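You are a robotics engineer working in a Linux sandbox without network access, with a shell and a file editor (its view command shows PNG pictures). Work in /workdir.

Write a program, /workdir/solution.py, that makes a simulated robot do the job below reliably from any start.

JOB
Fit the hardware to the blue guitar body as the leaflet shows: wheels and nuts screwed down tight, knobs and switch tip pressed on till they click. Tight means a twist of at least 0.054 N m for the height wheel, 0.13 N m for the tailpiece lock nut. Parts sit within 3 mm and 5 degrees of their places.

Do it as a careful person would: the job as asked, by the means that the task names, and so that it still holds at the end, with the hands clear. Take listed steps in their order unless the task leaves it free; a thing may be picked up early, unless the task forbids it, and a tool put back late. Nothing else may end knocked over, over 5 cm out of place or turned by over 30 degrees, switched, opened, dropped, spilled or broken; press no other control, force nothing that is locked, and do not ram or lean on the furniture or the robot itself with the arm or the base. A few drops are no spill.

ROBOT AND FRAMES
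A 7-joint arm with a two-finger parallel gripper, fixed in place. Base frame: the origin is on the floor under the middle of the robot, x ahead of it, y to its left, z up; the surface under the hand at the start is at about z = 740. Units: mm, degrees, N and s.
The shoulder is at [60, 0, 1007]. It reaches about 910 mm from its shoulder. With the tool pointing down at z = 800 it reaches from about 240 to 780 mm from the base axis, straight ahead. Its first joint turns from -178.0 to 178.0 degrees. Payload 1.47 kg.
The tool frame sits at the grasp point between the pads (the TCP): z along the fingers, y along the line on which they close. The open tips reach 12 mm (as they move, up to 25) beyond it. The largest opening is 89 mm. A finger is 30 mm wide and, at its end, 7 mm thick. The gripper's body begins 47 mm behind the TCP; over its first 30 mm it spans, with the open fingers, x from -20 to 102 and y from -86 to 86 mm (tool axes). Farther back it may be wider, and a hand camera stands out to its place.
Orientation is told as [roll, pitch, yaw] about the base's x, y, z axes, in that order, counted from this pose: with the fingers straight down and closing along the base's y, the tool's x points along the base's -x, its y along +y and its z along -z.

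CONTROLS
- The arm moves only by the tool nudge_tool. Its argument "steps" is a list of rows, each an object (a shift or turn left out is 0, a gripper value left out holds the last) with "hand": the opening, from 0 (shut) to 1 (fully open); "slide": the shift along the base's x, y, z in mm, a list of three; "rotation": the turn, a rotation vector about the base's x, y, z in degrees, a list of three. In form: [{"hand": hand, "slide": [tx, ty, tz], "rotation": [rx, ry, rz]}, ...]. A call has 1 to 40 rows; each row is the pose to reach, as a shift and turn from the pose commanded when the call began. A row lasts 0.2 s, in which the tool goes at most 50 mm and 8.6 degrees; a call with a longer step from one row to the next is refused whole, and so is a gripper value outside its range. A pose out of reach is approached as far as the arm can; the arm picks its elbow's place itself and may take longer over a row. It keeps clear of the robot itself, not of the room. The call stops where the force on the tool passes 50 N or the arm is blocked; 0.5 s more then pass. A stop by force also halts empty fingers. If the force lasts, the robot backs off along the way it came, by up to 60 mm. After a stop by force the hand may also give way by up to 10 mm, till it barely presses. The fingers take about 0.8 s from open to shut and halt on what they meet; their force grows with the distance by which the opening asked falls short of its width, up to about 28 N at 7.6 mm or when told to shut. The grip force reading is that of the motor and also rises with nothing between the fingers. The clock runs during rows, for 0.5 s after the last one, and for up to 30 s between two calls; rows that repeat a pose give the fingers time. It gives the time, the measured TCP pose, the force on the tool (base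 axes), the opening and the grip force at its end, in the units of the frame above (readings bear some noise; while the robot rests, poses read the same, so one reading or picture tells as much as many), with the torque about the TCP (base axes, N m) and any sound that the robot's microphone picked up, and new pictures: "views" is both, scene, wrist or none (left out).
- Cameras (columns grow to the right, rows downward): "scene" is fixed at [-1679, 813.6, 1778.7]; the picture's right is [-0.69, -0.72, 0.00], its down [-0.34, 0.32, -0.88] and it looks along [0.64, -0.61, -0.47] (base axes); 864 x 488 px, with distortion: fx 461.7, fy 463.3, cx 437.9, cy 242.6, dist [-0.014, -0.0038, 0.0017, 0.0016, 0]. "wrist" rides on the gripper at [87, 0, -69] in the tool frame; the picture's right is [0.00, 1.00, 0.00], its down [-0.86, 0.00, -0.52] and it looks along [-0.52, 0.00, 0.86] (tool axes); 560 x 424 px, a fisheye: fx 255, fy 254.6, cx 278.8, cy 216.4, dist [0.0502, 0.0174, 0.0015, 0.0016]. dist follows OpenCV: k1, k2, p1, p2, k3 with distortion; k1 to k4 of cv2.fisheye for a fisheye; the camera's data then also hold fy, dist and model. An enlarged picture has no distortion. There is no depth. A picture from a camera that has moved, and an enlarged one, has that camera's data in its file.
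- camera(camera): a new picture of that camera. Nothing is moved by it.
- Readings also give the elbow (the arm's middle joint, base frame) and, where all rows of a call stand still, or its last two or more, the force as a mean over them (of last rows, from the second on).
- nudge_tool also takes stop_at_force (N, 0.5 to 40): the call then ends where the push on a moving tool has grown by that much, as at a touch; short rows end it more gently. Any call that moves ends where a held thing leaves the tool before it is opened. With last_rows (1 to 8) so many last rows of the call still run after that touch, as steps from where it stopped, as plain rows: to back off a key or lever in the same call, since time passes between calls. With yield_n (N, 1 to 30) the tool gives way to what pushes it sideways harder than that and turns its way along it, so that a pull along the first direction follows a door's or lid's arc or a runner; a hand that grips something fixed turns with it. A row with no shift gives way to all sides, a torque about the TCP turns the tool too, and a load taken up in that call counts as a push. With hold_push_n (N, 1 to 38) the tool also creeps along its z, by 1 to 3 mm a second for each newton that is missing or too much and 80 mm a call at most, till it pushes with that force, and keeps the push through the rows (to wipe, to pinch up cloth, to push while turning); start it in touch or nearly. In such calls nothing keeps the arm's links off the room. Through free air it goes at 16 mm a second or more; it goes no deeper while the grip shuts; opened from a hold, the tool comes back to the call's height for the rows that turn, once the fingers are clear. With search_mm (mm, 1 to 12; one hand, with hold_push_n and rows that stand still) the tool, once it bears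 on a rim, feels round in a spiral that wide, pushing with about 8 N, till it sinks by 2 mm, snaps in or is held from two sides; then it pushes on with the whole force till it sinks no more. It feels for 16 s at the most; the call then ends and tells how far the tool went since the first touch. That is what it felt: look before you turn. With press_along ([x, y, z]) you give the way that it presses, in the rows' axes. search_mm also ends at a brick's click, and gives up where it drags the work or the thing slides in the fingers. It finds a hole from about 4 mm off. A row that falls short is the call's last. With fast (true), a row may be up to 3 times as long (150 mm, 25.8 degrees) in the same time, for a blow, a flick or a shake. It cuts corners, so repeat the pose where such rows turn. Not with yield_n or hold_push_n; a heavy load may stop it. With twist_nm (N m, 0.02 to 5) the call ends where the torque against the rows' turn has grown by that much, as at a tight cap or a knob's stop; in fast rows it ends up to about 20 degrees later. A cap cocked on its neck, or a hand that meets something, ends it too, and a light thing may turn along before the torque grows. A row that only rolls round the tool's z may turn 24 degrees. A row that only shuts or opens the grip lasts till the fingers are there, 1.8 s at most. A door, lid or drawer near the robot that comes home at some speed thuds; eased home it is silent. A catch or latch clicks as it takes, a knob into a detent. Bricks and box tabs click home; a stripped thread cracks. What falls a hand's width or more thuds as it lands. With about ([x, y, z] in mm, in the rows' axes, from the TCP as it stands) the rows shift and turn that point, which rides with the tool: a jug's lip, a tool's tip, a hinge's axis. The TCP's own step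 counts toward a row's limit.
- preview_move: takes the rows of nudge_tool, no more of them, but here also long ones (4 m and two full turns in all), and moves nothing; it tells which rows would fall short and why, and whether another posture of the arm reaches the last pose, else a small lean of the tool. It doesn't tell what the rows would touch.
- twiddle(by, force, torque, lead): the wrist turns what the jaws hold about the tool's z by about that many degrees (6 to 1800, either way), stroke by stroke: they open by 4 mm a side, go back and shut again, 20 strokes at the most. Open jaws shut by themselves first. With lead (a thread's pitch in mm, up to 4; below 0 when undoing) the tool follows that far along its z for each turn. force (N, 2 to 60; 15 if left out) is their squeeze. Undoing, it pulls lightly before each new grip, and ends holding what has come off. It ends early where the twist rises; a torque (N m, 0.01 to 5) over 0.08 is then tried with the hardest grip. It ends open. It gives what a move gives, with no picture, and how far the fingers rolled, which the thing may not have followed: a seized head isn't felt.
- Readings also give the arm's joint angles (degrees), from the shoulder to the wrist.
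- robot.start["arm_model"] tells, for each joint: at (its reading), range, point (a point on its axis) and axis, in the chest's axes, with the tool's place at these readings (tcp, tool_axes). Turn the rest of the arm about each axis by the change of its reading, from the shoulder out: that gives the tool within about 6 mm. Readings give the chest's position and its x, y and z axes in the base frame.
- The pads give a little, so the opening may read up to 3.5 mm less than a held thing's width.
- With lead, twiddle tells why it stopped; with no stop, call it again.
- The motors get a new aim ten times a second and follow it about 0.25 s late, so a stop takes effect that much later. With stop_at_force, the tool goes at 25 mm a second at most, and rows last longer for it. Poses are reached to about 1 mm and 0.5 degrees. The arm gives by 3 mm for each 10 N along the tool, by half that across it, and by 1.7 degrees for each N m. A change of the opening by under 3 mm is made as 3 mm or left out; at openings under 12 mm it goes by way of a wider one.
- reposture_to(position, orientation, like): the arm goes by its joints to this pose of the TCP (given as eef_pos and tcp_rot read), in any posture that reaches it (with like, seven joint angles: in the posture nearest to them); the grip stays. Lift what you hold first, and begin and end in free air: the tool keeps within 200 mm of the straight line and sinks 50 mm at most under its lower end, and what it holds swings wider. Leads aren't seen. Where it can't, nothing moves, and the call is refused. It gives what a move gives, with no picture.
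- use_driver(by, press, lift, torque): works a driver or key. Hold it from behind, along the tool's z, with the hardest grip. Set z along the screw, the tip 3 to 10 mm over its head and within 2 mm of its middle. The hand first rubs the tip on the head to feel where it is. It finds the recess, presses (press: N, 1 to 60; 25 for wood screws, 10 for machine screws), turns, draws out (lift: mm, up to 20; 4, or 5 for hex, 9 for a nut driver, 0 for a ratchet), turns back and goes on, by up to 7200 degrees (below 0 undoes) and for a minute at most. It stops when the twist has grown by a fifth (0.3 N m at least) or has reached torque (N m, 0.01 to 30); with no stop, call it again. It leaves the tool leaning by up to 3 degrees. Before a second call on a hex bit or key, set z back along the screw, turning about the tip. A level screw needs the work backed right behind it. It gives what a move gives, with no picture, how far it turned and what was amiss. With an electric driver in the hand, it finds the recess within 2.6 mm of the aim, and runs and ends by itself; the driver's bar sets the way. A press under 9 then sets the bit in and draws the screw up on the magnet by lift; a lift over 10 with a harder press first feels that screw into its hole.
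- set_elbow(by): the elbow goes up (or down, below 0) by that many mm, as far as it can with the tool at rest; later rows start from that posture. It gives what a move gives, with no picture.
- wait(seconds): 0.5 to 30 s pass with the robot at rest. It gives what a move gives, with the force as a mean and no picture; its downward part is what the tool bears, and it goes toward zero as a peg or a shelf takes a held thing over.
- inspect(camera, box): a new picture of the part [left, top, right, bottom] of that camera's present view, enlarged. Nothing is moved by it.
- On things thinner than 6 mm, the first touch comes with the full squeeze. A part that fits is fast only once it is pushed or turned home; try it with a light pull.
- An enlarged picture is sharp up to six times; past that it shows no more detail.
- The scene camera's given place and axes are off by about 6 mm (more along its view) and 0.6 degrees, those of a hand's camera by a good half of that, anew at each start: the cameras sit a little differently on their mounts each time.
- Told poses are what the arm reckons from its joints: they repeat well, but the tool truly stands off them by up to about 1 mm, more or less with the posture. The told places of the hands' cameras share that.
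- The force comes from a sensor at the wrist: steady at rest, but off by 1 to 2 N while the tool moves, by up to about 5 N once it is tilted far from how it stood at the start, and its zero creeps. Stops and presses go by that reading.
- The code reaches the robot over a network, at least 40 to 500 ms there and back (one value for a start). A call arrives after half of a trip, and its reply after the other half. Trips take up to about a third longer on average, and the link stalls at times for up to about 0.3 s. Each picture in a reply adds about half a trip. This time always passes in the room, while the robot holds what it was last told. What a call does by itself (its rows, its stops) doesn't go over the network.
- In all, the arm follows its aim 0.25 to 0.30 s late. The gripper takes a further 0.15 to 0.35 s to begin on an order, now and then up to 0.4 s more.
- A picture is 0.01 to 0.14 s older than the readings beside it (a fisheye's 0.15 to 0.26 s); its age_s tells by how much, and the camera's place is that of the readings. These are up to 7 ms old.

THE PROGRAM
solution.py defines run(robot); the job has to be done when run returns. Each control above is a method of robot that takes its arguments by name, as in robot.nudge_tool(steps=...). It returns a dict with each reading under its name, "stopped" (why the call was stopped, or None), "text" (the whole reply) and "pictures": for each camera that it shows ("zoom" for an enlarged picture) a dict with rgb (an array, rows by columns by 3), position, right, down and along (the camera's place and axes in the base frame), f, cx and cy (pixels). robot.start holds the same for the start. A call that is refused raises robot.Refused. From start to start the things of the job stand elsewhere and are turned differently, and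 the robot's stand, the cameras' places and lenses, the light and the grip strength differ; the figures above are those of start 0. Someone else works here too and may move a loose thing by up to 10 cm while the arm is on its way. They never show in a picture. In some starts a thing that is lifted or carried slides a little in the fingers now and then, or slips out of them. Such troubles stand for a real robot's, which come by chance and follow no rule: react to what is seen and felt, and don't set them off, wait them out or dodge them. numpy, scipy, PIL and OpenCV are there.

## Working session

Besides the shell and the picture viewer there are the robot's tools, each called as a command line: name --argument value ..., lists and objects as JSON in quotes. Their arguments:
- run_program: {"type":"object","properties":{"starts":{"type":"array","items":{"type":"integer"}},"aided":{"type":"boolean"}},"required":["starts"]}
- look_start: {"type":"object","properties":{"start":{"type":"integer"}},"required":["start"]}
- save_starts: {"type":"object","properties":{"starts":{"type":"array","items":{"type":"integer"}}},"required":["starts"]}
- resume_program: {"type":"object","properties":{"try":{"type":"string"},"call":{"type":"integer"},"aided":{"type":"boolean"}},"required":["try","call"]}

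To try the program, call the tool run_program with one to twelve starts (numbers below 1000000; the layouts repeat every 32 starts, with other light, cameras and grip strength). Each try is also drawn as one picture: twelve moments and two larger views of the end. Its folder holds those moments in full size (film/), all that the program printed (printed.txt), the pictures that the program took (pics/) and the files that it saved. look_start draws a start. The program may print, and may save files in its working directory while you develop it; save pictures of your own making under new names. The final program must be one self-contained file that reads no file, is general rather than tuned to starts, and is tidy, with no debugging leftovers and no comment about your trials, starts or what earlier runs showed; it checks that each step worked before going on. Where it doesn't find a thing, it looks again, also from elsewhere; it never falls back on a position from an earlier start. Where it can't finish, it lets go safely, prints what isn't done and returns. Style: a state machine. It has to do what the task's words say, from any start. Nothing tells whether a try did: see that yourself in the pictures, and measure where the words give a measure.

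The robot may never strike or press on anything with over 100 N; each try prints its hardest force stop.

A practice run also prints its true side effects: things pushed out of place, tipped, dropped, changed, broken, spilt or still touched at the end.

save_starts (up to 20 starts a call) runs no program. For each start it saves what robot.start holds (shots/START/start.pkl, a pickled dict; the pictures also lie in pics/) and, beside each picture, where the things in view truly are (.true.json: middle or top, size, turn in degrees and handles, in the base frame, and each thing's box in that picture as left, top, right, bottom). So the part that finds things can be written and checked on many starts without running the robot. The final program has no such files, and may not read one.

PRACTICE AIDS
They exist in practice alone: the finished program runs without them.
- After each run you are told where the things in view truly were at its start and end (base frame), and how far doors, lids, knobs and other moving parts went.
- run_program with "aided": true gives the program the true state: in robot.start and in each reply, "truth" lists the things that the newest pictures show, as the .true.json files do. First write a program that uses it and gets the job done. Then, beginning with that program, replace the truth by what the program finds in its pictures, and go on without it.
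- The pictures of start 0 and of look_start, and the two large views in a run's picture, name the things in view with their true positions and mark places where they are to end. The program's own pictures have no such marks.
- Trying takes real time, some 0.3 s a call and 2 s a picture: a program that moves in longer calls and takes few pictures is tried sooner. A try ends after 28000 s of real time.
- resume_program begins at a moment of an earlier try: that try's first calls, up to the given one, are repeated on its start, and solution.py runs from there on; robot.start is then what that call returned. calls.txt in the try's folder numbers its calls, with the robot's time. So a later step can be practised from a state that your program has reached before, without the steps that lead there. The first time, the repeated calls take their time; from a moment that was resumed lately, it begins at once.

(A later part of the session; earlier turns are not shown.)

```bash
cd /workdir && cat src/k_plan.py src/g_eyes.py
```

```text
# ---------------------------------------------------------------- choosing grasps and places

STANDOFF = 32.0
TWIST = 50.0
SHOVE, TOPPLE = 30.0, 22.0
WIDEST = FULL_OPENING - 2.5

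# Where a part's waist may lie on the pads, from the middle of the finger tips: anywhere, the switch tip's, a flat ring's.
OFFSETS = np.array([(x, 0, -depth) for x in (-17, -14, -13, -11.5, -9, -5, 0, 5, 9, 11.5, 13, 14, 17)
                    for depth in (-6, -2, 0.5, 1.4, 2, 3, 4, 5, 6.5, 8, 11, 14)] + [(-15.1, 0, -2.1), (15.1, 0, -2.1)])
CORNERS = np.array([(x * side, 0, -depth) for side in (1, -1) for x, depth in ((13.0, 4.0), (13.4, 3.6), (13.8, 3.2))])
LOW_CORNER = np.array([-15.6, 0, -2.3])


class Grasp(NamedTuple):
    """The tool's pose, the opening on the way in, the part's width, its pose in the shut jaws, and a pose to let it go in.

    direct: the part can go straight to its place.
    """
    tool: Pose
    opening: float
    width: float
    held: Pose
    refuge: Pose
    direct: bool = True


class Push(NamedTuple):
    """The tool's pose, its shift from there, and the opening."""
    tool: Pose
    shift: np.ndarray
    opening: float


def way_in(axes):
    """The steepest way down between the jaws."""
    return unit(axes[:, 1] * axes[2, 1] - Z)


def pinches(part):
    """Ways to close the jaws on a part: their line, the part's line that comes to lie on it, the width, and a cost."""
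    kind, pose = part.kind, part.pose
    if kind.round:
        across = unit(np.cross(Z, pose.axis) + 1e-6 * X)
        lines = [(turn(pose.axis, a) @ across, 2 * kind.half[0], 0) for a in range(0, 360, 15)]
        lines += [(pose.axis * way, kind.height, 25) for way in (1, -1)]
    else:
        lines = [(line * way, width, 0.1 * width + 25 * (width > 80))
                 for line, width in zip(pose.R.T, [*2 * kind.half, kind.height]) for way in (1, -1)]
    ways = [(line, line, width, cost + 45 * abs(line[2])) for line, width, cost in lines if abs(line[2]) < 0.6 and width < WIDEST]
    for _, line, width, cost in list(ways):
        if width < 20 and (not kind.round or abs(line[2]) < 0.1 and abs(pose.axis[2]) < 0.3):
            skewed = [turn(Z, skew) @ unit(line * [1, 1, 0]) for skew in (0, 20, -20, 40, -40)]
            ways += [(jaws, line, width, 0.3 * cost + 12 + 1.2 * angle(jaws, line)) for jaws in skewed if angle(jaws, line) > 3]
    return ways


def ways_down(kind, axes, width):
    """For a part with the given axes in the tool: the directions in the tool that could point down to set it down.

    Each comes with its cost, which is least if the part then falls the way it is wanted, and with how far
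    the hand reaches below the part if that is held at the middle of the finger tips.
    """
    boxes = hand_boxes(width + 6) - Z * tip_reach(width)
    foot = -axes[:, 2]
    leans = [0] if kind is SWITCH_TIP else np.unique(np.minimum(np.arange(0, 61, 6), angle(Z, foot)))
    downs = [turn(np.cross(Z, foot) + 1e-6 * Y, lean) @ Z for lean in leans]
    downs += [] if kind.round else [turn(axes[:, 1], roll) @ foot for roll in range(-90, 91, 10)]
    downs = np.array([down for down in downs if down[2] > 0.49 and abs(down[1]) < 0.35])
    leans = np.degrees(np.arccos(downs[:, 2].clip(0, 1)))
    lowest = np.maximum(downs[:, None] * boxes[:, 0], downs[:, None] * boxes[:, 1]).sum(2)
    lowest[:, 10:] += 10
    overhang = lowest.max(1) + 0.8 - ((kind.hull - Z * kind.waist) @ axes.T @ downs.T).max(0)
    x, y, z = (downs @ axes).T
    tilt = np.degrees(np.arctan2(np.hypot(x, y) if kind.round else np.abs(x), -z))
    tipping = math.degrees(math.atan2(kind.half[0], kind.middle[2])) - (0 if kind.round else 5)
    on_side = 100 + 0.8 * np.abs(tilt - 85) + 250 * (tilt > 168 - tipping)
    cost = on_side if kind is SWITCH_TIP else np.where(tilt < tipping - (12 if kind.round else 3), tilt ** 2 / 60, on_side)
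    cost += 0.2 * leans + (0 if kind.round else 80 * y ** 2 + 200 * (np.abs(y) > 0.3))
    return downs, cost, overhang


def grip_cost(kind, axes, offsets):
    """For a part with the given axes in the tool: holding it near an edge of the pads, or far from its waist, is less sure."""
    flat = not kind.round or abs(axes[1, 2]) > 0.9
    extents = np.r_[np.minimum(0.6 * kind.half, 18) * flat, 0.33 * kind.height]
    steps = np.array(list(itertools.product(np.linspace(-1, 1, 5), repeat=3)))
    x, _, z = (offsets[:, None] + steps * extents @ axes.T).T
    bite = np.minimum(15 - np.abs(x), -z - PAD_SETBACK).max(0)
    overhang = np.maximum(np.abs(offsets[:, 0]) - 8, 0) + np.maximum(offsets[:, 2] + 5, 0)
    return np.where(bite > 1.5, 45 / np.maximum(bite - 0.8, 0.1), np.inf) + overhang + 0.1 * np.abs(offsets[:, 0])


def drop_cost(drop):
    return 2.5 * np.maximum(drop, 0) + 0.3 * np.maximum(drop, 0) ** 2


def cheapest_first(choices):
    """The choices without their leading cost, in its order."""
    return [choice[1:] for choice in sorted(choices, key=lambda choice: choice[0])]


class Planner:
    """Chooses how to take a part, and how to hold it at its place or to set it down.

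    shunned: grasp poses tried before; margin: 1 leaves room round the hand and at the joints' ends, 0 hardly any.
    """

    def __init__(self, arm, eyes, world, part, step, shunned, margin):
        self.arm, self.eyes, self.world, self.part, self.step, self.shunned = arm, eyes, world, part, step, shunned
        self.relief, self.margin = world.relief([part]), margin
        self.reachable = {}

    def arm_fits(self, tool):
        """Whether the joints allow a pose and the way up from it, with the forearm and the wrist clear."""
        spare = 15 if self.margin else 3
        if abs(self.arm.roll_of(tool)) > self.arm.limits[6, 1] - spare or plan_distance(tool.p, self.arm.shoulder) < 200:
            return False
        key = (*np.rint(tool.p / 12), *tool.R.round(2).ravel())
        if key not in self.reachable:
            joints = self.arm.posture(tool, spare)
            self.reachable[key] = joints is not None and self.arm.posture(tool.shifted(Z * 70), spare / 2) is not None
            if self.reachable[key]:
                points = self.arm.chain(joints)[1]
                self.reachable[key] = self.relief.clearance(np.vstack([np.linspace(points[3], points[5], 6), points[6:]]), 60) > 62
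        return self.reachable[key]

    def room_for(self, tool, opening, least=0.5):
        """Whether the hand is clear at a pose and on its way there, and the arm allows it."""
        backs = np.linspace(0, STANDOFF, 5 if abs(tool.R[2, 1]) > 0.05 else 1)
        way = (tool.shifted(-way_in(tool.R) * back) for back in backs)
        return all(hand_clearance(self.relief, pose, opening, self.margin) > least for pose in way) and self.arm_fits(tool)

    def grasp(self, part, axes, line, width, offset):
        """The grasp with the part's waist at an offset from the middle of the finger tips, if there is room for it."""
        waist, least = part.pose @ (Z * part.kind.waist), -1.3 if offset is LOW_CORNER else 0.0 if part.kind in LOW_KINDS else 0.5
        tool = Pose(waist - axes @ (offset + self.eyes.grip_offset + Z * tip_reach(width)), axes)
        pinched = part.pose.turned(swing(line, axes[:, 1]), waist)
        if hand_clearance(self.relief, tool, width, self.margin) < least:
            return None
        if angle(line, axes[:, 1]) > 3 and self.relief.clearance(pinched @ part.kind.edges.point, 2 * self.margin - 2) < -4:
            return None
        x, y, _ = (tool.local(part.pose @ part.kind.edges.point) - self.eyes.grip_offset).T
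        needed = 2 * np.abs(y[np.abs(x) < 24]).max(initial=width / 2)
        for opening in (min(needed + spare, FULL_OPENING) for spare in (9, 5)):
            if needed < WIDEST and self.room_for(tool, opening, least):
                return Grasp(tool, opening, width, tool.inverse() @ pinched, tool)
        return None

    def approaches(self, part, pitches):
        """Tool axes for each way of taking a part, with the part's line and width and a cost."""
        for jaws, line, width, cost in pinches(part):
            for pitch in pitches:
                fingers = turn(jaws, pitch) @ unit(jaws * jaws[2] - Z)
                axes = np.column_stack([np.cross(jaws, fingers), jaws, fingers])
                probe = Pose(part.centre - 20 * fingers, axes)
                if np.linalg.norm(probe.p - 247 * fingers - self.arm.shoulder) < 735:
                    failed = sum(np.linalg.norm(turn_vector(axes @ R.T)) < 25 for R in (tool.R for tool in self.shunned))
                    yield axes, line, width, cost + 0.3 * abs(pitch) + 0.06 * abs(self.arm.roll_of(probe)) + 40 * failed

    def direct_grasp(self, part=None):
        """A grasp with which the part can go straight to its place, or None.

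        The switch tip is taken lying, at a slant; so is the switch ring if it lies flat, as only the pads' corners reach so low.
        """
        part = part or self.part
        kind, choices = part.kind, []
        for axes, line, width, cost in self.approaches(part, (0, 55, -55, 60, -60, 50, -50)):
            lean = angle(axes[:, 2], -part.pose.axis)
            if angle(line, axes[:, 1]) > 0.5 or width > FULL_OPENING - 9:
                continue
            if lean < 0.5 and part.pose.axis[2] > 0.999:
                choices += [(cost + 30 * up + 9 * abs(x), axes, line, width, np.array([x, 0, kind.tips + up - kind.waist]))
                            for up in (0, 0.7, 1.5, 2.9) for x in (0, 5, -5, 9, -9) if kind.tips + up < kind.height - 2.4]
            elif kind is SWITCH_RING and part.pose.axis[2] > 0.999 and axes[2, 0] > 0:
                choices.append((cost + 200 + abs(lean - 55), axes, line, width, LOW_CORNER))
            elif lean < 42 and kind is SWITCH_TIP and abs(line[2]) < 0.1:
                choices += [(cost + abs(lean - 35) + 10 * offset[2], axes, line, width, offset) for offset in CORNERS]
        for choice in cheapest_first(choices):
            grasp = self.grasp(part, *choice)
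            if grasp and self.hold_at(grasp):
                return grasp
        return None

    def hold_at(self, grasp):
        """The part's pose in the body's frame when caught at its place, turned so that the hand has room; or None."""
        step, choices = self.step, []
        for yaw in range(0, 360, 15 if step.kind.round else 180):
            place = Pose((*step.at, step.caught), turn(Z, yaw))
            tool = self.world.body @ place @ grasp.held.inverse()
            choices.append((abs(self.arm.roll_of(tool)) + 0.3 * np.linalg.norm(turn_vector(tool.R @ grasp.tool.R.T)), place, tool))
        for place, tool in cheapest_first(choices):
            sweep = (0, -TWIST / 2, TWIST / 2) if step.kind.round else (0,)
            if all(self.room_for(tool.turned(turn(Z, a), self.world.body @ place.p), grasp.width + 1, -0.5) for a in sweep):
                return place
        return None

    def staging_grasp(self):
        """A grasp with which the part can be set down nearer to upright and within easy reach, or None."""
        part, choices, stageable = self.part, [], {}
        floor = self.relief.at(ball(part.centre, 25)).min()
        for axes, line, width, cost in self.approaches(part, range(-60, 61, 10)):
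            held = axes.T @ swing(line, axes[:, 1]) @ part.pose.R
            downs, down_cost, overhang = ways_down(part.kind, held, width)
            costs = (down_cost[:, None] + drop_cost(overhang[:, None] - downs @ OFFSETS.T)).min(0) + grip_cost(part.kind, held, OFFSETS)
            lowest = (part.pose @ (Z * part.kind.waist))[2] - OFFSETS @ axes[2] - np.abs(axes[2, :2]) @ (16, width / 2 + 2)
            choices += [(cost + costs[i], axes, line, width, OFFSETS[i]) for i in np.flatnonzero((costs < np.inf) & (lowest > floor))]
        for choice in cheapest_first(choices):
            grasp = stageable.get(choice[0].tobytes(), True) and self.grasp(part, *choice)
            refuge = grasp and self.staging_pose(grasp)
            if refuge:
                return grasp._replace(refuge=refuge, direct=False)
            if grasp:
                stageable[choice[0].tobytes()] = False
        return None

    def staging_pose(self, grasp):
        """The tool's pose in which to let the held part go over a free place of the board, or None."""
        kind = self.part.kind
        waist = grasp.held @ (Z * kind.waist)
        downs, cost, overhang = ways_down(kind, grasp.held.R, grasp.width)
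        drop = overhang - downs @ (waist - Z * tip_reach(grasp.width))
        for i in np.argsort(cost + drop_cost(drop))[:2]:
            height = self.world.board.p[2] + max(drop[i], 0) + ((grasp.held @ kind.hull - waist) @ downs[i]).max()
            for spot in self.free_spots:
                tools = [Pose(np.array([*spot[:2], height]) - R @ waist, R)
                         for R in (turn(Z, yaw) @ swing(downs[i], -Z) for yaw in range(0, 360, 20))]
                for tool in sorted(tools, key=lambda tool: abs(self.arm.roll_of(tool))):
                    if self.room_for(tool, grasp.width + 6) and (kind is not SWITCH_TIP or self.takes_tip(tool @ grasp.held)):
                        return tool
        return None

    def takes_tip(self, pose):
        """Whether the switch tip could be taken to its place if it lay about so."""
        lying = Pose([*pose.p[:2], self.world.board.p[2] + TIP_LYING_HEIGHT], swing(pose.axis, pose.axis * [1, 1, 0]) @ pose.R)
        return all(self.direct_grasp(Part(SWITCH_TIP, lying.turned(turn(Z, a), lying.p))) for a in (0, -15, 15))

    def free_spots(self):
        """A few roomy places on the board within easy reach, the best first."""
        board, relief = self.world.board, self.relief
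        u, v = np.arange(-450, 451, 5.0), np.arange(-175, 176, 5.0)
        points = board @ level(np.dstack(np.meshgrid(u, v)).reshape(-1, 2))
        free = (np.abs(relief.at(points, 3) - board.p[2]) < 0.5).reshape(len(v), len(u))
        free[[0, -1]] = free[:, [0, -1]] = False
        cells = np.rint((board.local(self.world.clutter)[:, :2] - [u[0], v[0]]) / 5).astype(int)
        free[np.clip(cells[:, 1], 0, len(v) - 1), np.clip(cells[:, 0], 0, len(u) - 1)] = False
        room = 5 * cv2.distanceTransform(free.astype(np.uint8), cv2.DIST_L2, 5).ravel() - self.part.kind.radius
        reach = plan_distance(points, self.arm.shoulder)
        by_body = relief.at(points, 60) > self.world.body.p[2] - 1
        cost = 0.03 * plan_distance(points, self.part.centre) - np.minimum(room, 45) + 15 * by_body
        cost += 0.2 * np.maximum(np.abs(reach - 480) - 100, 0) + sum(10 * (plan_distance(points, tool.p) < 60) for tool in self.shunned)
        cost[(room < 3) | (reach < 290) | (reach > 680)] = np.inf
        spots = []
        while len(spots) < 8 and np.isfinite(cost.min()):
            spots.append(points[cost.argmin()])
            cost[plan_distance(points, spots[-1]) < 60] = np.inf
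        return spots

    def shove(self):
        """For a part that lies too near something: a push with one pad of the open hand against its end, or None."""
        part, choices = self.part, []
        long_way = unit((part.pose.axis if part.kind.round else part.pose.R[:, 1]) * [1, 1, 0] + 1e-6 * X)
        hull = part.pose @ part.kind.hull
        if np.ptp(hull[:, 2]) < 3:
            return None
        for along, side in ((long_way * end, side) for end in (1, -1) for side in (1, -1)):
            crowded = (self.relief.at(hull + turn(Z, 90 * side) @ along * 14, 2) - hull[:, 2].min()).clip(0).mean()
            for slant, aside, lean, roll in itertools.product((70, 45, 30, 20), (0, 6, 11), (0, 15, 30), (90, -90)):
                way = turn(Z, slant * side) @ along
                touch = hull[hull @ way < (hull @ way).min() + 0.1].mean(0)
                axes = turn(way, lean * np.sign(np.cross(Z, way) @ (touch - self.arm.shoulder))) @ hand_axes(bearing(way) + roll)
                pad = np.array([*touch[:2], hull[:, 2].min() + 2.5 + 16 * abs(axes[2, 0])]) - 3 * way + turn(Z, 90 * side) @ way * aside
                tool = Pose(pad + way * FULL_OPENING / 2 - axes[:, 2] * tip_reach(FULL_OPENING), axes)
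                choices.append((100 * crowded - slant + aside + 2 * lean + 0.05 * abs(self.arm.roll_of(tool)), tool, way * SHOVE))
        return self.first_free(cheapest_first(choices)[:len(choices) // 2], FULL_OPENING)

    def topple(self):
        """For the tailpiece on its narrow side: a push with the fingers' sides against its top that lays it flat, or None."""
        part, choices = self.part, []
        if part.kind is not TAILPIECE or max(abs(part.pose.axis[2]), abs(part.pose.R[2, 1])) > 0.2:
            return None
        hull = part.pose @ part.kind.hull
        for way, roll in itertools.product((unit(part.pose.axis * [1, 1, 0]) * side for side in (1, -1)), (0, 180)):
            landing = self.relief.at(np.vstack([hull + way * ahead for ahead in (10, 20, 30)]), 3)
            if np.abs(landing - self.world.board.p[2]).max() < 0.5:
                tips = np.array([*part.centre[:2], hull[:, 2].max() - 6.5]) - way * (part.kind.middle[2] + 21)
                tool = Pose(tips + Z * tip_reach(20), hand_axes(bearing(way) + roll))
                choices.append((abs(self.arm.roll_of(tool)), tool, (way + 0.3 * Z) * TOPPLE))
        return self.first_free(cheapest_first(choices), 20)

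    def first_free(self, pushes, opening):
        """The first push for which the hand has room, or None."""
        everything = self.world.relief()
        for tool, shift in pushes:
            free = all(self.room_for(tool.shifted(shift * share), opening) for share in (0, 0.5, 1))
            if free and hand_clearance(everything, tool, opening) > 0.5:
                return Push(tool, shift, opening)
        return None
# ---------------------------------------------------------------- looking


class Eyes:
    """The hand's camera: where to put it, and its pictures."""

    def __init__(self, robot, arm):
        self.robot, self.arm = robot, arm
        picture = robot.start["pictures"]["wrist"]
        self.lens = {key: picture[key] for key in ("f", "fy", "cx", "cy", "dist")}
        self.size = np.array(picture["rgb"].shape[1::-1])
        self.seat = arm.tool.inverse() @ Pose(picture["position"], np.array([picture[k] for k in ("right", "down", "along")]).T)
        self.mount = Pose()
        self.grip_offset = np.zeros(3)

    def fisheye(self, local):
        """Pixels in the plain picture of points in the camera's axes."""
        off = np.hypot(local[..., 0], local[..., 1])[..., None] + 1e-9
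        theta = np.arctan2(off, local[..., 2:])
        bent = theta * (1 + sum(k * theta ** (2 * i + 2) for i, k in enumerate(self.lens["dist"])))
        return local[..., :2] / off * bent * [self.lens["f"], self.lens["fy"]] + [self.lens["cx"], self.lens["cy"]]

    def in_sight(self, tool, points, opening):
        """The share of points that the camera sees past the hand."""
        local = tool.local(points)
        pixels = self.fisheye(self.seat.local(local))
        inside = (pixels > 12).all(1) & (pixels < self.size - 12).all(1) & (np.linalg.norm(pixels - self.size / 2, axis=1) < 230)
        return (inside & ~behind_hand(local, self.seat.p, opening)).mean()

    def stance(self, relief, eye, points, opening=FULL_OPENING):
        """A tool pose with the camera at eye and the points in sight, or None."""
        outward = np.cross(heading(self.arm.azimuth(eye)), Z)
        now = self.arm.roll_of(self.arm.tool)
        choices = []
        for lean in (0, 15, 30, 45):
            for roll in [now, *range(-150, 151, 15)]:
                R = hand_axes(self.arm.azimuth(eye) - roll, outward * lean)
                tool = Pose(eye - R @ self.seat.p, R)
                seen = self.in_sight(tool, points, opening)
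                choices.append((abs(roll - now) + 0.3 * abs(roll) + 5 * lean + 1500 * (1 - seen), seen, tool))
        for _, seen, tool in sorted(choices, key=lambda choice: choice[0]):
            near = np.linalg.norm((tool.p - self.arm.shoulder)[:2]) < 195
            if seen > 0.6 and not near and hand_clearance(relief, tool, opening, 8) > 12 and self.arm.posture(tool, 12) is not None:
                return tool
        return None

    def shoot(self, points):
        """An enlarged picture round some points, from where the hand is."""
        pixels = self.fisheye((self.arm.tool @ self.seat @ self.mount).local(points))
        middle, half = (pixels.max(0) + pixels.min(0)) / 2, max(np.ptp(pixels, axis=0).max() / 2, 40)
        low = np.clip(middle - half, 0, self.size - 40)
        box = np.r_[low, np.clip(middle + half, low + 40, self.size)]
        picture = self.robot.inspect(camera="wrist", box=[int(b) for b in box])["pictures"]["zoom"]
        return View(picture, self.seat, self.mount, self.arm.opening)


def ball(centre, radius):
    return centre + radius * np.vstack([np.eye(3), -np.eye(3), [np.zeros(3)]])


def travel(arm, relief, goal, opening=None, load=None, room=14.0):
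    """Goes up, across and down to a pose, no higher than the way needs. load: points of a held thing, in tool axes."""
    if np.abs(arm.joints[[2, 4]]).max() > 110:
        arm.untangle()
    widths = {round(arm.opening), round(arm.opening if opening is None else opening)}

    def lack(pose):
        clear = min(hand_clearance(relief, pose, width, 8) for width in widths)
        if load is not None:
            clear = min(clear, relief.clearance(pose @ load, 8))
        return max(room - clear, 0)

    count = int(np.linalg.norm(goal.p - arm.tool.p) / 12 + abs(arm.roll_of(goal) - arm.roll_of(arm.tool)) / 8) + 2
    way = [arm.between(arm.aim, goal, i / count) for i in range(count + 1)]
    for pose in way[1:-1]:
        out = (pose.p - arm.shoulder) * [1, 1, 0]
        pose.p += unit(out) * max(215 - np.linalg.norm(out), 0)
    lifts = np.array([lack(pose) for pose in way])
    heights = np.array([pose.p[2] for pose in way]) + lifts
    heights = np.minimum(np.maximum.accumulate(heights), np.maximum.accumulate(heights[::-1])[::-1])
    heights = np.maximum.reduce([heights, np.r_[heights[0], heights[:-1]], np.r_[heights[1:], heights[-1]]])
    way = [Pose([*pose.p[:2], z], pose.R) for pose, z in zip(way, heights)]
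    if opening is not None and lifts[0] > 0:
        arm.move(way[0])
    arm.move(*way[:-1:3], way[-1], goal, opening=opening, stride=40 if load is None else 25)
    arm.raise_elbow()
```

```bash
cd /workdir && cat src/f_world.py src/i_find.py; cat src/z_run.py mk.sh p_full.py p_res.py
```

```text
# ---------------------------------------------------------------- what stands where

MAP_LOW, MAP_SIZE = np.array([-700.0, -400.0]), (1400, 1000)
LEAFLET_HALF, LEAFLET_RISE, LEAFLET_RUN, LEAFLET_DEPTH = 210.0, 265.0, 150.0, 195.0


class Part:
    """A part where it was last seen, or is thought to be.

    fresh: seen from close by and not touched since; fitted: put at its place; fast: screwed tight or clicked home.
    """

    def __init__(self, kind, pose, fresh=False):
        self.kind, self.pose, self.fresh, self.fitted, self.fast = kind, pose, fresh, False, False

    def hides(self, points, eye):
        way = points[:, None] + unit(eye - points)[:, None] * np.arange(1, 70, 1.5)[:, None]
        return (self.kind.distance(self.pose.local(way)) < 0.7).any(1)

    @property
    def centre(self):
        return self.pose @ self.kind.middle


class Relief:
    """The height of everything, on a millimetre grid that lies along the work board."""

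    def __init__(self, board, heights):
        self.board, self.heights, self.grown = board, heights, {0: heights}

    def cells(self, points):
        return self.board.local(points)[..., :2] - MAP_LOW

    def at(self, points, margin=0):
        """The greatest height within a margin of each point; with a margin below zero, the least."""
        if margin not in self.grown:
            disc = cv2.getStructuringElement(cv2.MORPH_ELLIPSE if abs(margin) < 5 else cv2.MORPH_RECT, (2 * abs(margin) + 1,) * 2)
            self.grown[margin] = (cv2.dilate if margin > 0 else cv2.erode)(self.heights, disc)
        cell = np.clip(np.rint(self.cells(points)).astype(int), 0, np.subtract(MAP_SIZE, 1))
        return self.grown[margin][cell[..., 1], cell[..., 0]]

    def clearance(self, points, margin=0):
        return (points[..., 2] - self.at(points, margin)).min(-1)

    def fill(self, outline, height):
        cv2.fillPoly(self.heights, [np.rint(self.cells(outline) * 16).astype(np.int32)], float(height), shift=4)

    def add(self, solid, pose):
        """Raises the relief to a solid's upper side."""
        hull = pose @ solid.hull()
        planes = ConvexHull(np.column_stack([self.cells(hull), hull[:, 2]])).equations
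        low = np.clip(np.floor(self.cells(hull).min(0)).astype(int), 0, MAP_SIZE)
        high = np.clip(np.ceil(self.cells(hull).max(0)).astype(int) + 1, 0, MAP_SIZE)
        patch = self.heights[low[1]:high[1], low[0]:high[0]]
        if patch.size:
            inside = np.zeros(patch.shape, np.uint8)
            cv2.fillConvexPoly(inside, cv2.convexHull(np.rint((self.cells(hull) - low) * 16).astype(np.int32)), 1, shift=4)
            roofs = np.unique(planes[planes[:, 2] > 0.15].round(4), axis=0)
            cells = np.dstack(np.meshgrid(np.arange(low[0], high[0]), np.arange(low[1], high[1])))
            top = (-(cells @ roofs[:, :2].T + roofs[:, 3]) / roofs[:, 2]).min(-1)
            np.maximum(patch, np.where(inside > 0, top, 0), out=patch, casting="unsafe")

    def hides(self, points, eye):
        """Which points have something between them and an eye."""
        rays = unit(eye - points)
        way = points[:, None] + rays[:, None] * np.r_[2:20:1.5, 20:100:4][:, None]
        return (way[..., 2] < self.at(way) - 1.0).any(1)


def level(outline, z=0.0):
    return np.column_stack([outline, np.full(len(outline), z)])


def rectangle(half, at=(0, 0), z=0.0):
    return level(np.array([(1, 1), (-1, 1), (-1, -1), (1, -1)]) * half + at, z)


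class World:
    """The body and the work board (top faces), the leaflet (front edge) and the parts, as last seen."""

    def __init__(self, body):
        self.body = body
        self.board = body @ Pose((1, 0, -BODY_HEIGHT))
        self.leaflet = None
        self.parts = []
        self.clutter = np.zeros((0, 3))

    @property
    def bench(self):
        return self.board.p[2] - BOARD_HEIGHT

    def parts_on_stands(self):
        """The parts that wait on the board's stands when the job begins."""
        return [Part(kind, self.board @ Pose((*at, STAND_HEIGHT))) for at, kind, _ in STANDS if kind]

    def missing(self, kinds):
        """Those of the kinds of which fewer parts are known than the job needs."""
        return [kind for kind in kinds if sum(part.kind is kind for part in self.parts) < sum(step.kind is kind for step in STEPS)]

    def add(self, part):
        """Takes in a part that has been seen, in place of any loose one that was thought to lie within it."""
        self.parts = [other for other in self.parts if other.fitted or part.kind.distance(part.pose.local(other.centre)) > 0] + [part]

    def move_body(self, body):
        for part in self.parts:
            if part.fitted:
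                part.pose = body @ self.body.inverse() @ part.pose
        self.body = body

    def ground(self):
        """The relief of the broad surfaces alone."""
        return self.relief(self.parts, pins=False)

    def relief(self, without=(), pins=True):
        """Everything but the given parts, with or without the body's fittings and the board's stands."""
        relief = Relief(self.board, np.full(MAP_SIZE[::-1], self.bench, np.float32))
        relief.fill(self.board @ rectangle(np.subtract(BOARD_HALF, 0.5)), self.board.p[2])
        relief.fill(self.body @ level(BODY_OUTLINE), self.body.p[2])
        for at in (NECK_CAVITY, BRIDGE_CAVITY):
            relief.fill(self.body @ rectangle(np.subtract(CAVITY_HALF, 0.5), at), self.body.p[2] - CAVITY_DEPTH)
        if self.leaflet is not None:
            for rise in np.arange(0, LEAFLET_RISE + 1, 5.0):
                front = max(rise - 5, 0) * LEAFLET_RUN / LEAFLET_RISE
                half = (LEAFLET_HALF + 3, (LEAFLET_DEPTH - front) / 2)
                relief.fill(self.leaflet @ rectangle(half, (0, front + half[1])), self.bench + rise)
        fixtures = [(self.body, at, solids) for at, solids in FITTINGS] + [(self.board, at, solids) for at, _, solids in STANDS]
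        for frame, at, solids in fixtures if pins else ():
            for solid in solids:
                relief.add(solid, frame @ Pose((*at, 0)))
        for part in self.parts:
            if part not in without:
                for solid in part.kind.solids:
                    relief.add(solid, part.pose)
        return relief


def behind(relief=None, held=None):
    """Tells which points a view does not show, as the hand, a relief or a held part (in tool axes) is in the way."""
    def hidden(points, view):
        result = view.behind_hand(points)
        if relief:
            result |= relief.hides(points, view.camera.p)
        if held:
            result |= held.hides(view.tool.local(points), view.tool.local(view.camera.p))
        return result
    return hidden


def hand_clearance(relief, tool, opening, margin=1):
    """How far the finger ends stay above things, and the rest of the hand (with more room round it)."""
    ends, rest = hand_points(round(opening))
    wider = 8 if margin else 3
    return min(relief.clearance(tool @ ends, margin), relief.clearance(tool @ rest, wider) - wider / 2)


# ---------------------------------------------------------------- telling the parts

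GRID = 2.0
SMALL = 20.0


def unexplained(world, view, middle, half, on_body):
    """The places round a point of the board's frame where a view shows edges or colours that nothing known accounts for."""
    relief, surfaces = world.relief(), world.ground()
    u, v = (np.arange(m - half, m + half, GRID) for m in middle)
    local = level(np.dstack(np.meshgrid(u, v)).reshape(-1, 2))
    points = world.board @ local
    ground = surfaces.at(points)
    points[:, 2] = ground + 3
    uv = view.project(points)
    limit = np.maximum(ground if on_body else 0, world.board.p[2]) + 1
    free = view.shows(uv) & (relief.at(points, 2) < limit)
    along, back = world.leaflet.local(points)[:, :2].T
    free &= (np.abs(along) > LEAFLET_HALF + 10) | (back < -6)
    free[free] = ~behind(relief)(points[free], view)
    free = cv2.erode(free.reshape(len(v), len(u)).astype(np.uint8), np.ones((5, 5), np.uint8), borderValue=1)
    strength = sample(EdgeMap(view, 2, 0, [(BOARD_EDGES, world.board)]).maps.max(0).astype(np.float32), uv / 2)
    free *= ((local[:, 1] > BENCH_FRONT + 1) & (np.abs(local[:, 0]) < BENCH_HALF)).reshape(free.shape)
    flat = (free.ravel() > 0) & (surfaces.at(points, 8) == surfaces.at(points, -8))
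    odd = off_colour(sample(cv2.blur(view.rgb, (3, 3)), uv), np.where(flat, ground, 0))
    return points[without_lines(free * ((strength > 20) | odd).reshape(free.shape)).ravel() > 0]


def off_colour(colours, surfaces):
    """Which colours differ from the usual one of their surface (a number above zero), other than by shade."""
    colours, odd = np.sqrt(colours + 12.0), np.zeros(len(colours), bool)
    for on in (surfaces == surface for surface in np.unique(surfaces[surfaces > 0])):
        usual = np.median(colours[on], 0)
        shade = np.clip(colours[on] @ usual / (usual @ usual), 0.3, 1.2)
        odd[on] = np.linalg.norm(colours[on] - shade[:, None] * usual, axis=1) > 2.2
    return odd


def without_lines(marks):
    """A mask without its thin lines. Small outlines are filled first, so that a faint part stays."""
    filled = cv2.morphologyEx(marks, cv2.MORPH_CLOSE, cv2.getStructuringElement(cv2.MORPH_ELLIPSE, (9, 9)), borderValue=0)
    marks, filled = (cv2.morphologyEx(mask, cv2.MORPH_OPEN, np.ones((3, 3), np.uint8), borderValue=0) for mask in (marks, filled))
    _, labels, boxes, _ = cv2.connectedComponentsWithStats(filled)
    return np.where(boxes[labels, 2:4].max(-1) * GRID < 2 * SMALL, filled, marks)


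def likeliest_cluster(points):
    """Of the groups of points that hang together, the middle and radius of the one most like a part; or None."""
    if len(points) == 0:
        return None
    cells = np.rint((points[:, :2] - points[:, :2].min(0)) / GRID).astype(int)
    image = np.zeros(cells.max(0) + 1, np.uint8)
    image[tuple(cells.T)] = 1
    count, labels = cv2.connectedComponents(cv2.dilate(image, np.ones((3, 3), np.uint8)))
    best = (0, None)
    for label in range(1, count):
        group = points[labels[tuple(cells.T)] == label]
        middle, radius = cv2.minEnclosingCircle(group[:, :2].astype(np.float32))
        rank = min(len(group), 2 * radius ** 2) * (1 if radius < 62 else 0.001)
        if radius >= 62:
            middle, radius = group[plan_distance(group[:, :2], middle).argmax(), :2], 50
        if len(group) > 10 and rank > best[0]:
            best = (rank, (np.array([*middle, np.median(group[:, 2])]), radius))
    return best[1]


def resting_axes(kind, slopes):
    """The ways a part may lie; one that is not round lies on a face, level or on one of the slopes (rotations)."""
    if kind.round:
        return [turn(heading(a), tilt) for tilt in np.arange(9) * 22.5
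                for a in np.linspace(0, 360, 1 + int(23 * math.sin(math.radians(tilt))), endpoint=False)]
    sweeps = ((0, 180), (90, 180)) if kind in REVERSIBLE else ((0, 180), (90, 360), (180, 180))
    return [slope @ turn(Z, yaw) @ turn(Y, roll)
            for slope in slopes for roll, sweep in sweeps for yaw in np.arange(0, sweep, 200 / kind.half[1])]


def slopes_near(world, spot, radius):
    """Level, and the tilts of a thing that leans on an edge of the board or on what stands on the body."""
    local = world.board.local(spot)
    if local[2] > BOARD_HEIGHT:
        return [np.eye(3)] + [turn(heading(a), 16) for a in range(0, 360, 60)]
    downhill = [world.board.R[:, k] * np.sign(local[k]) for k in (0, 1) if abs(abs(local[k]) - BOARD_HALF[k]) < radius]
    return [np.eye(3)] + [turn(np.cross(Z, way), tilt) for way in downhill for tilt in (12, 24, 36)]


def has_tint(kind, pose, views):
    colours = []
    for view in views:
        points, centre = projected_edges(kind.edges, pose, view)[0], pose @ kind.middle
        uv = view.project(centre + 0.85 * (points - centre))
        colours.append(sample(view.rgb, uv[view.shows(uv)]).astype(float))
    red, _, blue = np.vstack([*colours, np.zeros((1, 3))]).T
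    return kind.tint[0] < np.percentile((red - blue) / (red + blue + 20), 70) <= kind.tint[1]


def match(kind, pose, views, hidden):
    """The share of a part's edges that views show, and the length of edge that this rests on."""
    share, count = agreement(kind.edges, pose, views, hidden, 0.25 + kind.radius / 200)
    return share, count * kind.pitch / len(views)


def settle(world, kind, pose, views, hidden):
    """A part at a pose that fits the views: the right way up if either will do; level, and on what bears it, if it nearly is."""
    outward = unit((pose.p - world.board.p) * [1, 1, 0])
    if kind in REVERSIBLE and pose.axis @ (Z + 0.4 * outward) < 0:
        pose = pose.turned(turn(pose.R[:, 1], 180), pose @ kind.middle)
    centre = pose @ kind.middle
    rise = world.ground().at(centre) + TIP_LYING_HEIGHT - centre[2]
    if kind is SWITCH_TIP and abs(angle(pose.axis, Z) - TIP_LYING_TILT) < 9 and abs(rise) < 1.5:
        pose = pose.turned(turn(np.cross(Z, pose.axis), TIP_LYING_TILT - angle(pose.axis, Z)), centre).shifted(Z * rise)
    up = Z * np.sign(pose.axis[2])
    if angle(pose.axis, up) < 6:
        pose = pose.turned(swing(pose.axis, up), centre)
        pose = fit_pose(kind.edges, pose, views, (0.7, 0.5, 0.5), (2, 2, 2, 0.01, 0.01, 2), hidden)
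        rises = np.array([world.ground().at(centre), world.board.p[2] + STAND_HEIGHT]) - (pose @ kind.hull)[:, 2].min()
        pose = pose.shifted(Z * rises[np.abs(rises) < 1.5].sum())
    return Part(kind, pose, fresh=True)


def refine(kind, pose, views, hidden):
    reaches = [min(reach, max(kind.radius / 6, 2)) for reach in (4, 4, 3, 3, 2, 2, 1.2, 1.2, 0.7, 0.5, 0.5)]
    return fit_pose(kind.edges, pose, views, reaches, (4, 4, 4, 15, 15, 15), hidden)


def recognise(world, views, spot, reach, shapes):
    """The part, of one of the shapes, that views show within reach of a spot; or None."""
    ground, hidden = world.ground(), behind(world.relief(pins=False))
    levels = np.r_[ground.at(ball(spot, 14)), world.relief().at(spot)]
    spot = np.array([*spot[:2], (levels.min() + levels.max()) / 2])
    across, up = np.linspace(-reach, reach, 41), np.linspace(-1, 1, 15) * (np.ptp(levels) / 2 + 1.5)
    offsets = np.stack(np.meshgrid(across, across, up), -1).reshape(-1, 3)
    maps, lookups = [], []
    for view in views:
        cells = np.rint((view.project(spot + offsets) - view.project(spot)) / 4).astype(int)
        maps.append(EdgeMap(view, 4, np.abs(cells).max(), [(BOARD_EDGES, world.board)]))
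        lookups.append((cells + maps[-1].span) @ [1, 2 * maps[-1].span + 1])
    best = (0, None, None)
    for kinds in shapes:
        kind, guesses, tried = kinds[0], [], []
        for R in resting_axes(kind, slopes_near(world, spot, kind.radius)):
            pose = Pose(spot - R @ kind.middle - Z * ((kind.hull - kind.middle) @ R[2]).min(), R)
            scores = sum(m.scores(kind.edges, pose).ravel()[lookup] for m, lookup in zip(maps, lookups))
            guesses.append((scores.max(), pose.shifted(offsets[scores.argmax()])))
        for _, pose in sorted(guesses, key=lambda guess: -guess[0])[:60]:
            if sum(angle(pose.axis, axis) < 50 for axis in tried) > 3:
                continue
            tried.append(pose.axis)
            pose = refine(kind, pose, views, hidden)
            share, length = match(kind, pose, views, hidden)
            merit = (share - 0.3) * length * (0.7 if kind is BRIDGE and pose.axis[2] < -0.5 else 1)
            taken = any(part.kind.distance(part.pose.local(pose @ kind.middle)) < 0 for part in world.parts)
            if merit > best[0] and share > 0.45 and not taken and ground.clearance(pose @ kind.hull, -3) > -3.5:
                named = [k for k in kinds if has_tint(k, pose, views)]
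                best = (merit, named[0], pose) if named else best
    merit, kind, pose = best
    return settle(world, kind, pose, views, hidden) if kind and merit > 1.2 * kind.radius else None


def follow(edges, pose, view, search, slack, hidden, axes=np.eye(3)):
    """Fits a shape to one view, first looking for it up to search mm aside. Gives its pose and the share of edges met."""
    scale = view.scale(pose.p)
    shift = EdgeMap(view, 3, math.ceil(search * scale / 3)).best_shift(edges, pose, hidden)
    guess = pose.shifted(view.on_level(view.project(pose.p) + shift, pose.p[2]) - pose.p)
    fits = [fit_pose(edges, start, [view], (1.5, 1.2, 0.8, 0.5, 0.5), slack, hidden, axes) for start in (pose, guess)]
    shares = [agreement(edges, fit, [view], hidden, 0.35)[0] for fit in fits]
    better = int(shares[1] > 1.15 * shares[0])
    return fits[better], shares[better]


def run(robot):
    Fitter(robot).run()
#!/bin/bash
# usage: mk.sh [dev program]  -> solution.py   (no argument: the final program, '# DEV' lines stripped)
cd /workdir
python3 - "$@" <<'P'
import glob,sys,ast
dev=sys.argv[1:]
files=sorted(glob.glob('src/[a-y]_*.py'))+(['devrun.py']+dev if dev else ['src/z_run.py'])
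text='\n\n\n'.join(open(f).read().strip('\n') for f in files)+'\n'
if not dev: text=''.join(l for l in text.splitlines(True) if not l.rstrip().endswith('# DEV'))
ast.parse(text); open('solution.py','w').write(text)
P
def run(robot):
    note(os.getcwd()); robot=Spy(robot); F=Fitter(robot)
    try: F.run()
    finally: save(over=OVER,mount=(F.eyes.mount.p,F.eyes.mount.R),seat=(F.eyes.seat.p,F.eyes.seat.R))
exec(open('/workdir/devck.py').read())
def resumed(robot,run,placed=None,cls=None,key=None):
    n=int(run.split('start')[1]); now=robot.start
    spy=Spy(robot); spy.start=pickle.load(open(f'/workdir/shots/{n}/start.pkl','rb'))
    C=pickle.load(open(f'/workdir/runs/{run}/ckpt.pkl','rb')); c=[c for c in C.values() if c['state']=='NEXT_STEP' and placed in (None,len(c["placed"]))][-1] if key is None else C[key]
    F=restore((cls or Fitter)(spy),c); F.arm.note(now,Pose()); return F
```

```bash
cd /workdir && cat devrun.py | head -90; ls runs | tail -30; head -3 runs/038_start206/trace.txt | cut -c1-300
```

```text
import pickle, resource, time, os
np.set_printoptions(precision=2,suppress=True,linewidth=200)
SHOTS=[]; TRUTH={}; TAG=['']
class Spy:
    """dev wrapper: records pictures and truth"""
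    def __init__(s,robot): s.r=robot; s.start=robot.start; s.Refused=robot.Refused; s.n=0; s.last=robot.start; s.see(robot.start)
    def see(s,r):
        s.truth=r.get('truth') or getattr(s,'truth',[])
        for l in (r.get('text') or '').splitlines():
            if l.startswith('heard') or (l.startswith('stopped') and 'force on the tool changed' not in l and 'rose to' not in l): note('!!',s.n,l[:200])
        for t in r.get('truth') or []: TRUTH[(t['name'],tuple(t['centre']))]=t
        if 'eef_pos' in r: s.last=r
        for k,p in (r.get('pictures') or {}).items():
            if k!='scene': SHOTS.append(dict(p,rgb=None,tag=TAG[0],cam=k,call=s.n,eef=s.last['eef_pos'],rpy=s.last['tcp_rot'],width=s.last['gripper_width']))
        return r
    def __getattr__(s,name):
        def call(**kw):
            s.n+=1; r=s.see(getattr(s.r,name)(**kw))
            if 'eef_pos' in r and name not in('inspect','camera'):
                st=kw.get('steps'); a=dict(kw,steps=(len(st),st[0].get('hand'),np.round(st[-1]['slide'],1).tolist(),np.round(st[-1]['rotation'],1).tolist())) if st else kw
                _print(s.n,r['time'],TAG[0],name,*a.values(),'->',r['eef_pos'],r['tcp_rot'],'F',r['contact_force'],'w',r['gripper_width'],'j',np.round(r['joint angles']).astype(int).tolist(),(r['stopped'] or '')[:60],file=TRACE)
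            return r
        return call
def save(**kw): pickle.dump(dict(shots=SHOTS,truth=list(TRUTH.values()),**kw),open('data.pkl','wb'))
KINDS={'amber speed knob':AMBER_KNOB,'black speed knob':BLACK_KNOB,'black humbucker':BLACK_HUMBUCKER,'gold humbucker':GOLD_HUMBUCKER,'saddle bridge':BRIDGE,'tailpiece':TAILPIECE,'tailpiece lock nut':NUT,'switch tip':SWITCH_TIP,'height wheel':WHEEL,'tailpiece spacer':SPACER,'pickup ring':PICKUP_RING,'switch ring':SWITCH_RING}
OVER=[]; CKPT={}; LOG=open('log.txt','w',buffering=1); TRACE=open('trace.txt','w',buffering=1)
_print=print
def print(*a): _print(*a); _print('***',*a,file=LOG)
def note(*a,end='\n'):
    f=lambda v: f'{v:.2f}' if isinstance(v,(float,np.floating)) else str(v)
    _print(' ',' '.join(f(v) for v in a),end=end,file=LOG)
def truth_of(F,kind,near):
    c=[t for t in F.robot.truth if KINDS.get(t['name']) is kind]
    return min(c,key=lambda t:np.linalg.norm(t['centre']-near),default=None)
def log(F,state):
    TAG[0]=state.name+' '+(F.step.kind.name if F.step else '')
    if state.name=='NEXT_STEP' or state.name=='SURVEY':
        w=F.world; P=lambda p:(p.p,p.R)
        CKPT[F.robot.n]=dict(state=state.name,body=P(w.body),board=P(w.board),leaflet=P(w.leaflet),clutter=w.clutter,parts=[(p.kind.name,P(p.pose),p.fitted) for p in w.parts],
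            placed={STEPS.index(s):w.parts.index(p) for s,p in F.placed.items()},seat=P(F.eyes.seat),mount=P(F.eyes.mount),goff=F.eyes.grip_offset,bias=F.arm.bias,aim=P(F.arm.aim))
        pickle.dump(CKPT,open('ckpt.pkl','wb'))
    if state.name=='NEXT_STEP' and not F.placed:
        for p in F.world.parts[7:]: note('found',p.kind.name,F.world.board.local(p.centre).round(1),'T%.0f'%angle(p.pose.axis,Z))
    if state.name=='PLAN' and F.part.fresh:
        p=F.part; ts=[t for t in TRUTH.values() if KINDS.get(t['name']) is p.kind]; t=truth_of(F,p.kind,p.centre)
        note('plan',F.world.board.local(p.centre).round(1),'T%.0f'%angle(p.pose.axis,Z),*(['true',(t['centre']-p.centre).round(1),t['tilt']] if t and np.linalg.norm(t['centre']-p.centre)<40 else []))
    if state.name not in('PLAN','NEXT_STEP','INSERT','LOCATE'): _print(f"[{F.robot.n} {F.robot.last['time']:.0f}s] {TAG[0]}"+(f" rss {resource.getrusage(0).ru_maxrss>>10} cpu {time.process_time():.0f}" if state.name in('SURVEY','INSPECT','TRUE_CAMERA') or state.name=='PICK' and len(F.placed) in (0,8) else ''),file=LOG); save(over=OVER,mount=(F.eyes.mount.p,F.eyes.mount.R),seat=(F.eyes.seat.p,F.eyes.seat.R))
def dev_yaw(F):
    if not F.robot.truth: return
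    r=F.robot.camera(camera='wrist'); SHOTS.pop(); t=truth_of(F,F.part.kind,F.part.centre)
    note('yaw',t and (t['yaw'],t['foot_top_z'][0]),end='')
def dev_in_hand(F,view,expected,seen,share,axes):
    k=F.part.kind; f=fit_pose(k.edges,seen,[view],(1,1,.5,.5),(3,3,3,.3,5,.01 if k.round else 1),behind(),axes); c=expected@k.middle; t=truth_of(F,k,c)
    note('in hand',axes.T@(seen.p-expected.p),share,'free',axes.T@(f.p-expected.p),(axes.T@turn_vector(f.R@expected.R.T))[1],*(['true',(axes.T@(t['centre']-c)).round(1),t['tilt']] if t else []))
    OVER.append((len(SHOTS)-1,k.name,seen.p,seen.R))
030_start161
030_start162
030_start163
030_start165
030_start166
030_start169
030_start170
030_start171
030_start173
030_start174
030_start175
032_start174
033_start133
034_start133
035_start133
036_start133
037_start133
038_start192
038_start193
038_start195
038_start196
038_start197
038_start198
038_start199
038_start200
038_start201
038_start204
038_start205
038_start206
040_start206
1 1.5 FIND_BODY  nudge_tool (3, 1.0, [0.0, 0.0, 58.4], [0.0, -0.0, 0.0]) -> [234.4, -308.4, 1070.3] [0.0, 0.0, 0.1] F [-0.2, 0.1, 0.1] w 88.8 j [-1.2, -0.5, 119.9] 
2 8.8 FIND_BODY  nudge_tool (32, None, [206.3, 274.1, -1.3], [-20.9, -1.2, 155.3]) -> [441.2, -33.5, 1068.4] [-3.8, 14.3, 156.1] F [-0.2, 0.4, 0.1] w 88.8 j [3.6, 1.2, 17.3] 
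4 11.9 FIND_BODY  nudge_tool (8, None, [99.2, -84.6, -13.8], [-1.7, -15.1, -12.5]) -> [540.1, -118.5, 1054.6] [-10.6, 28.3, 141.2] F [0.0, 0.7, 0.4] w 88.8 j [1.9, -2.3, 24.2] 
```

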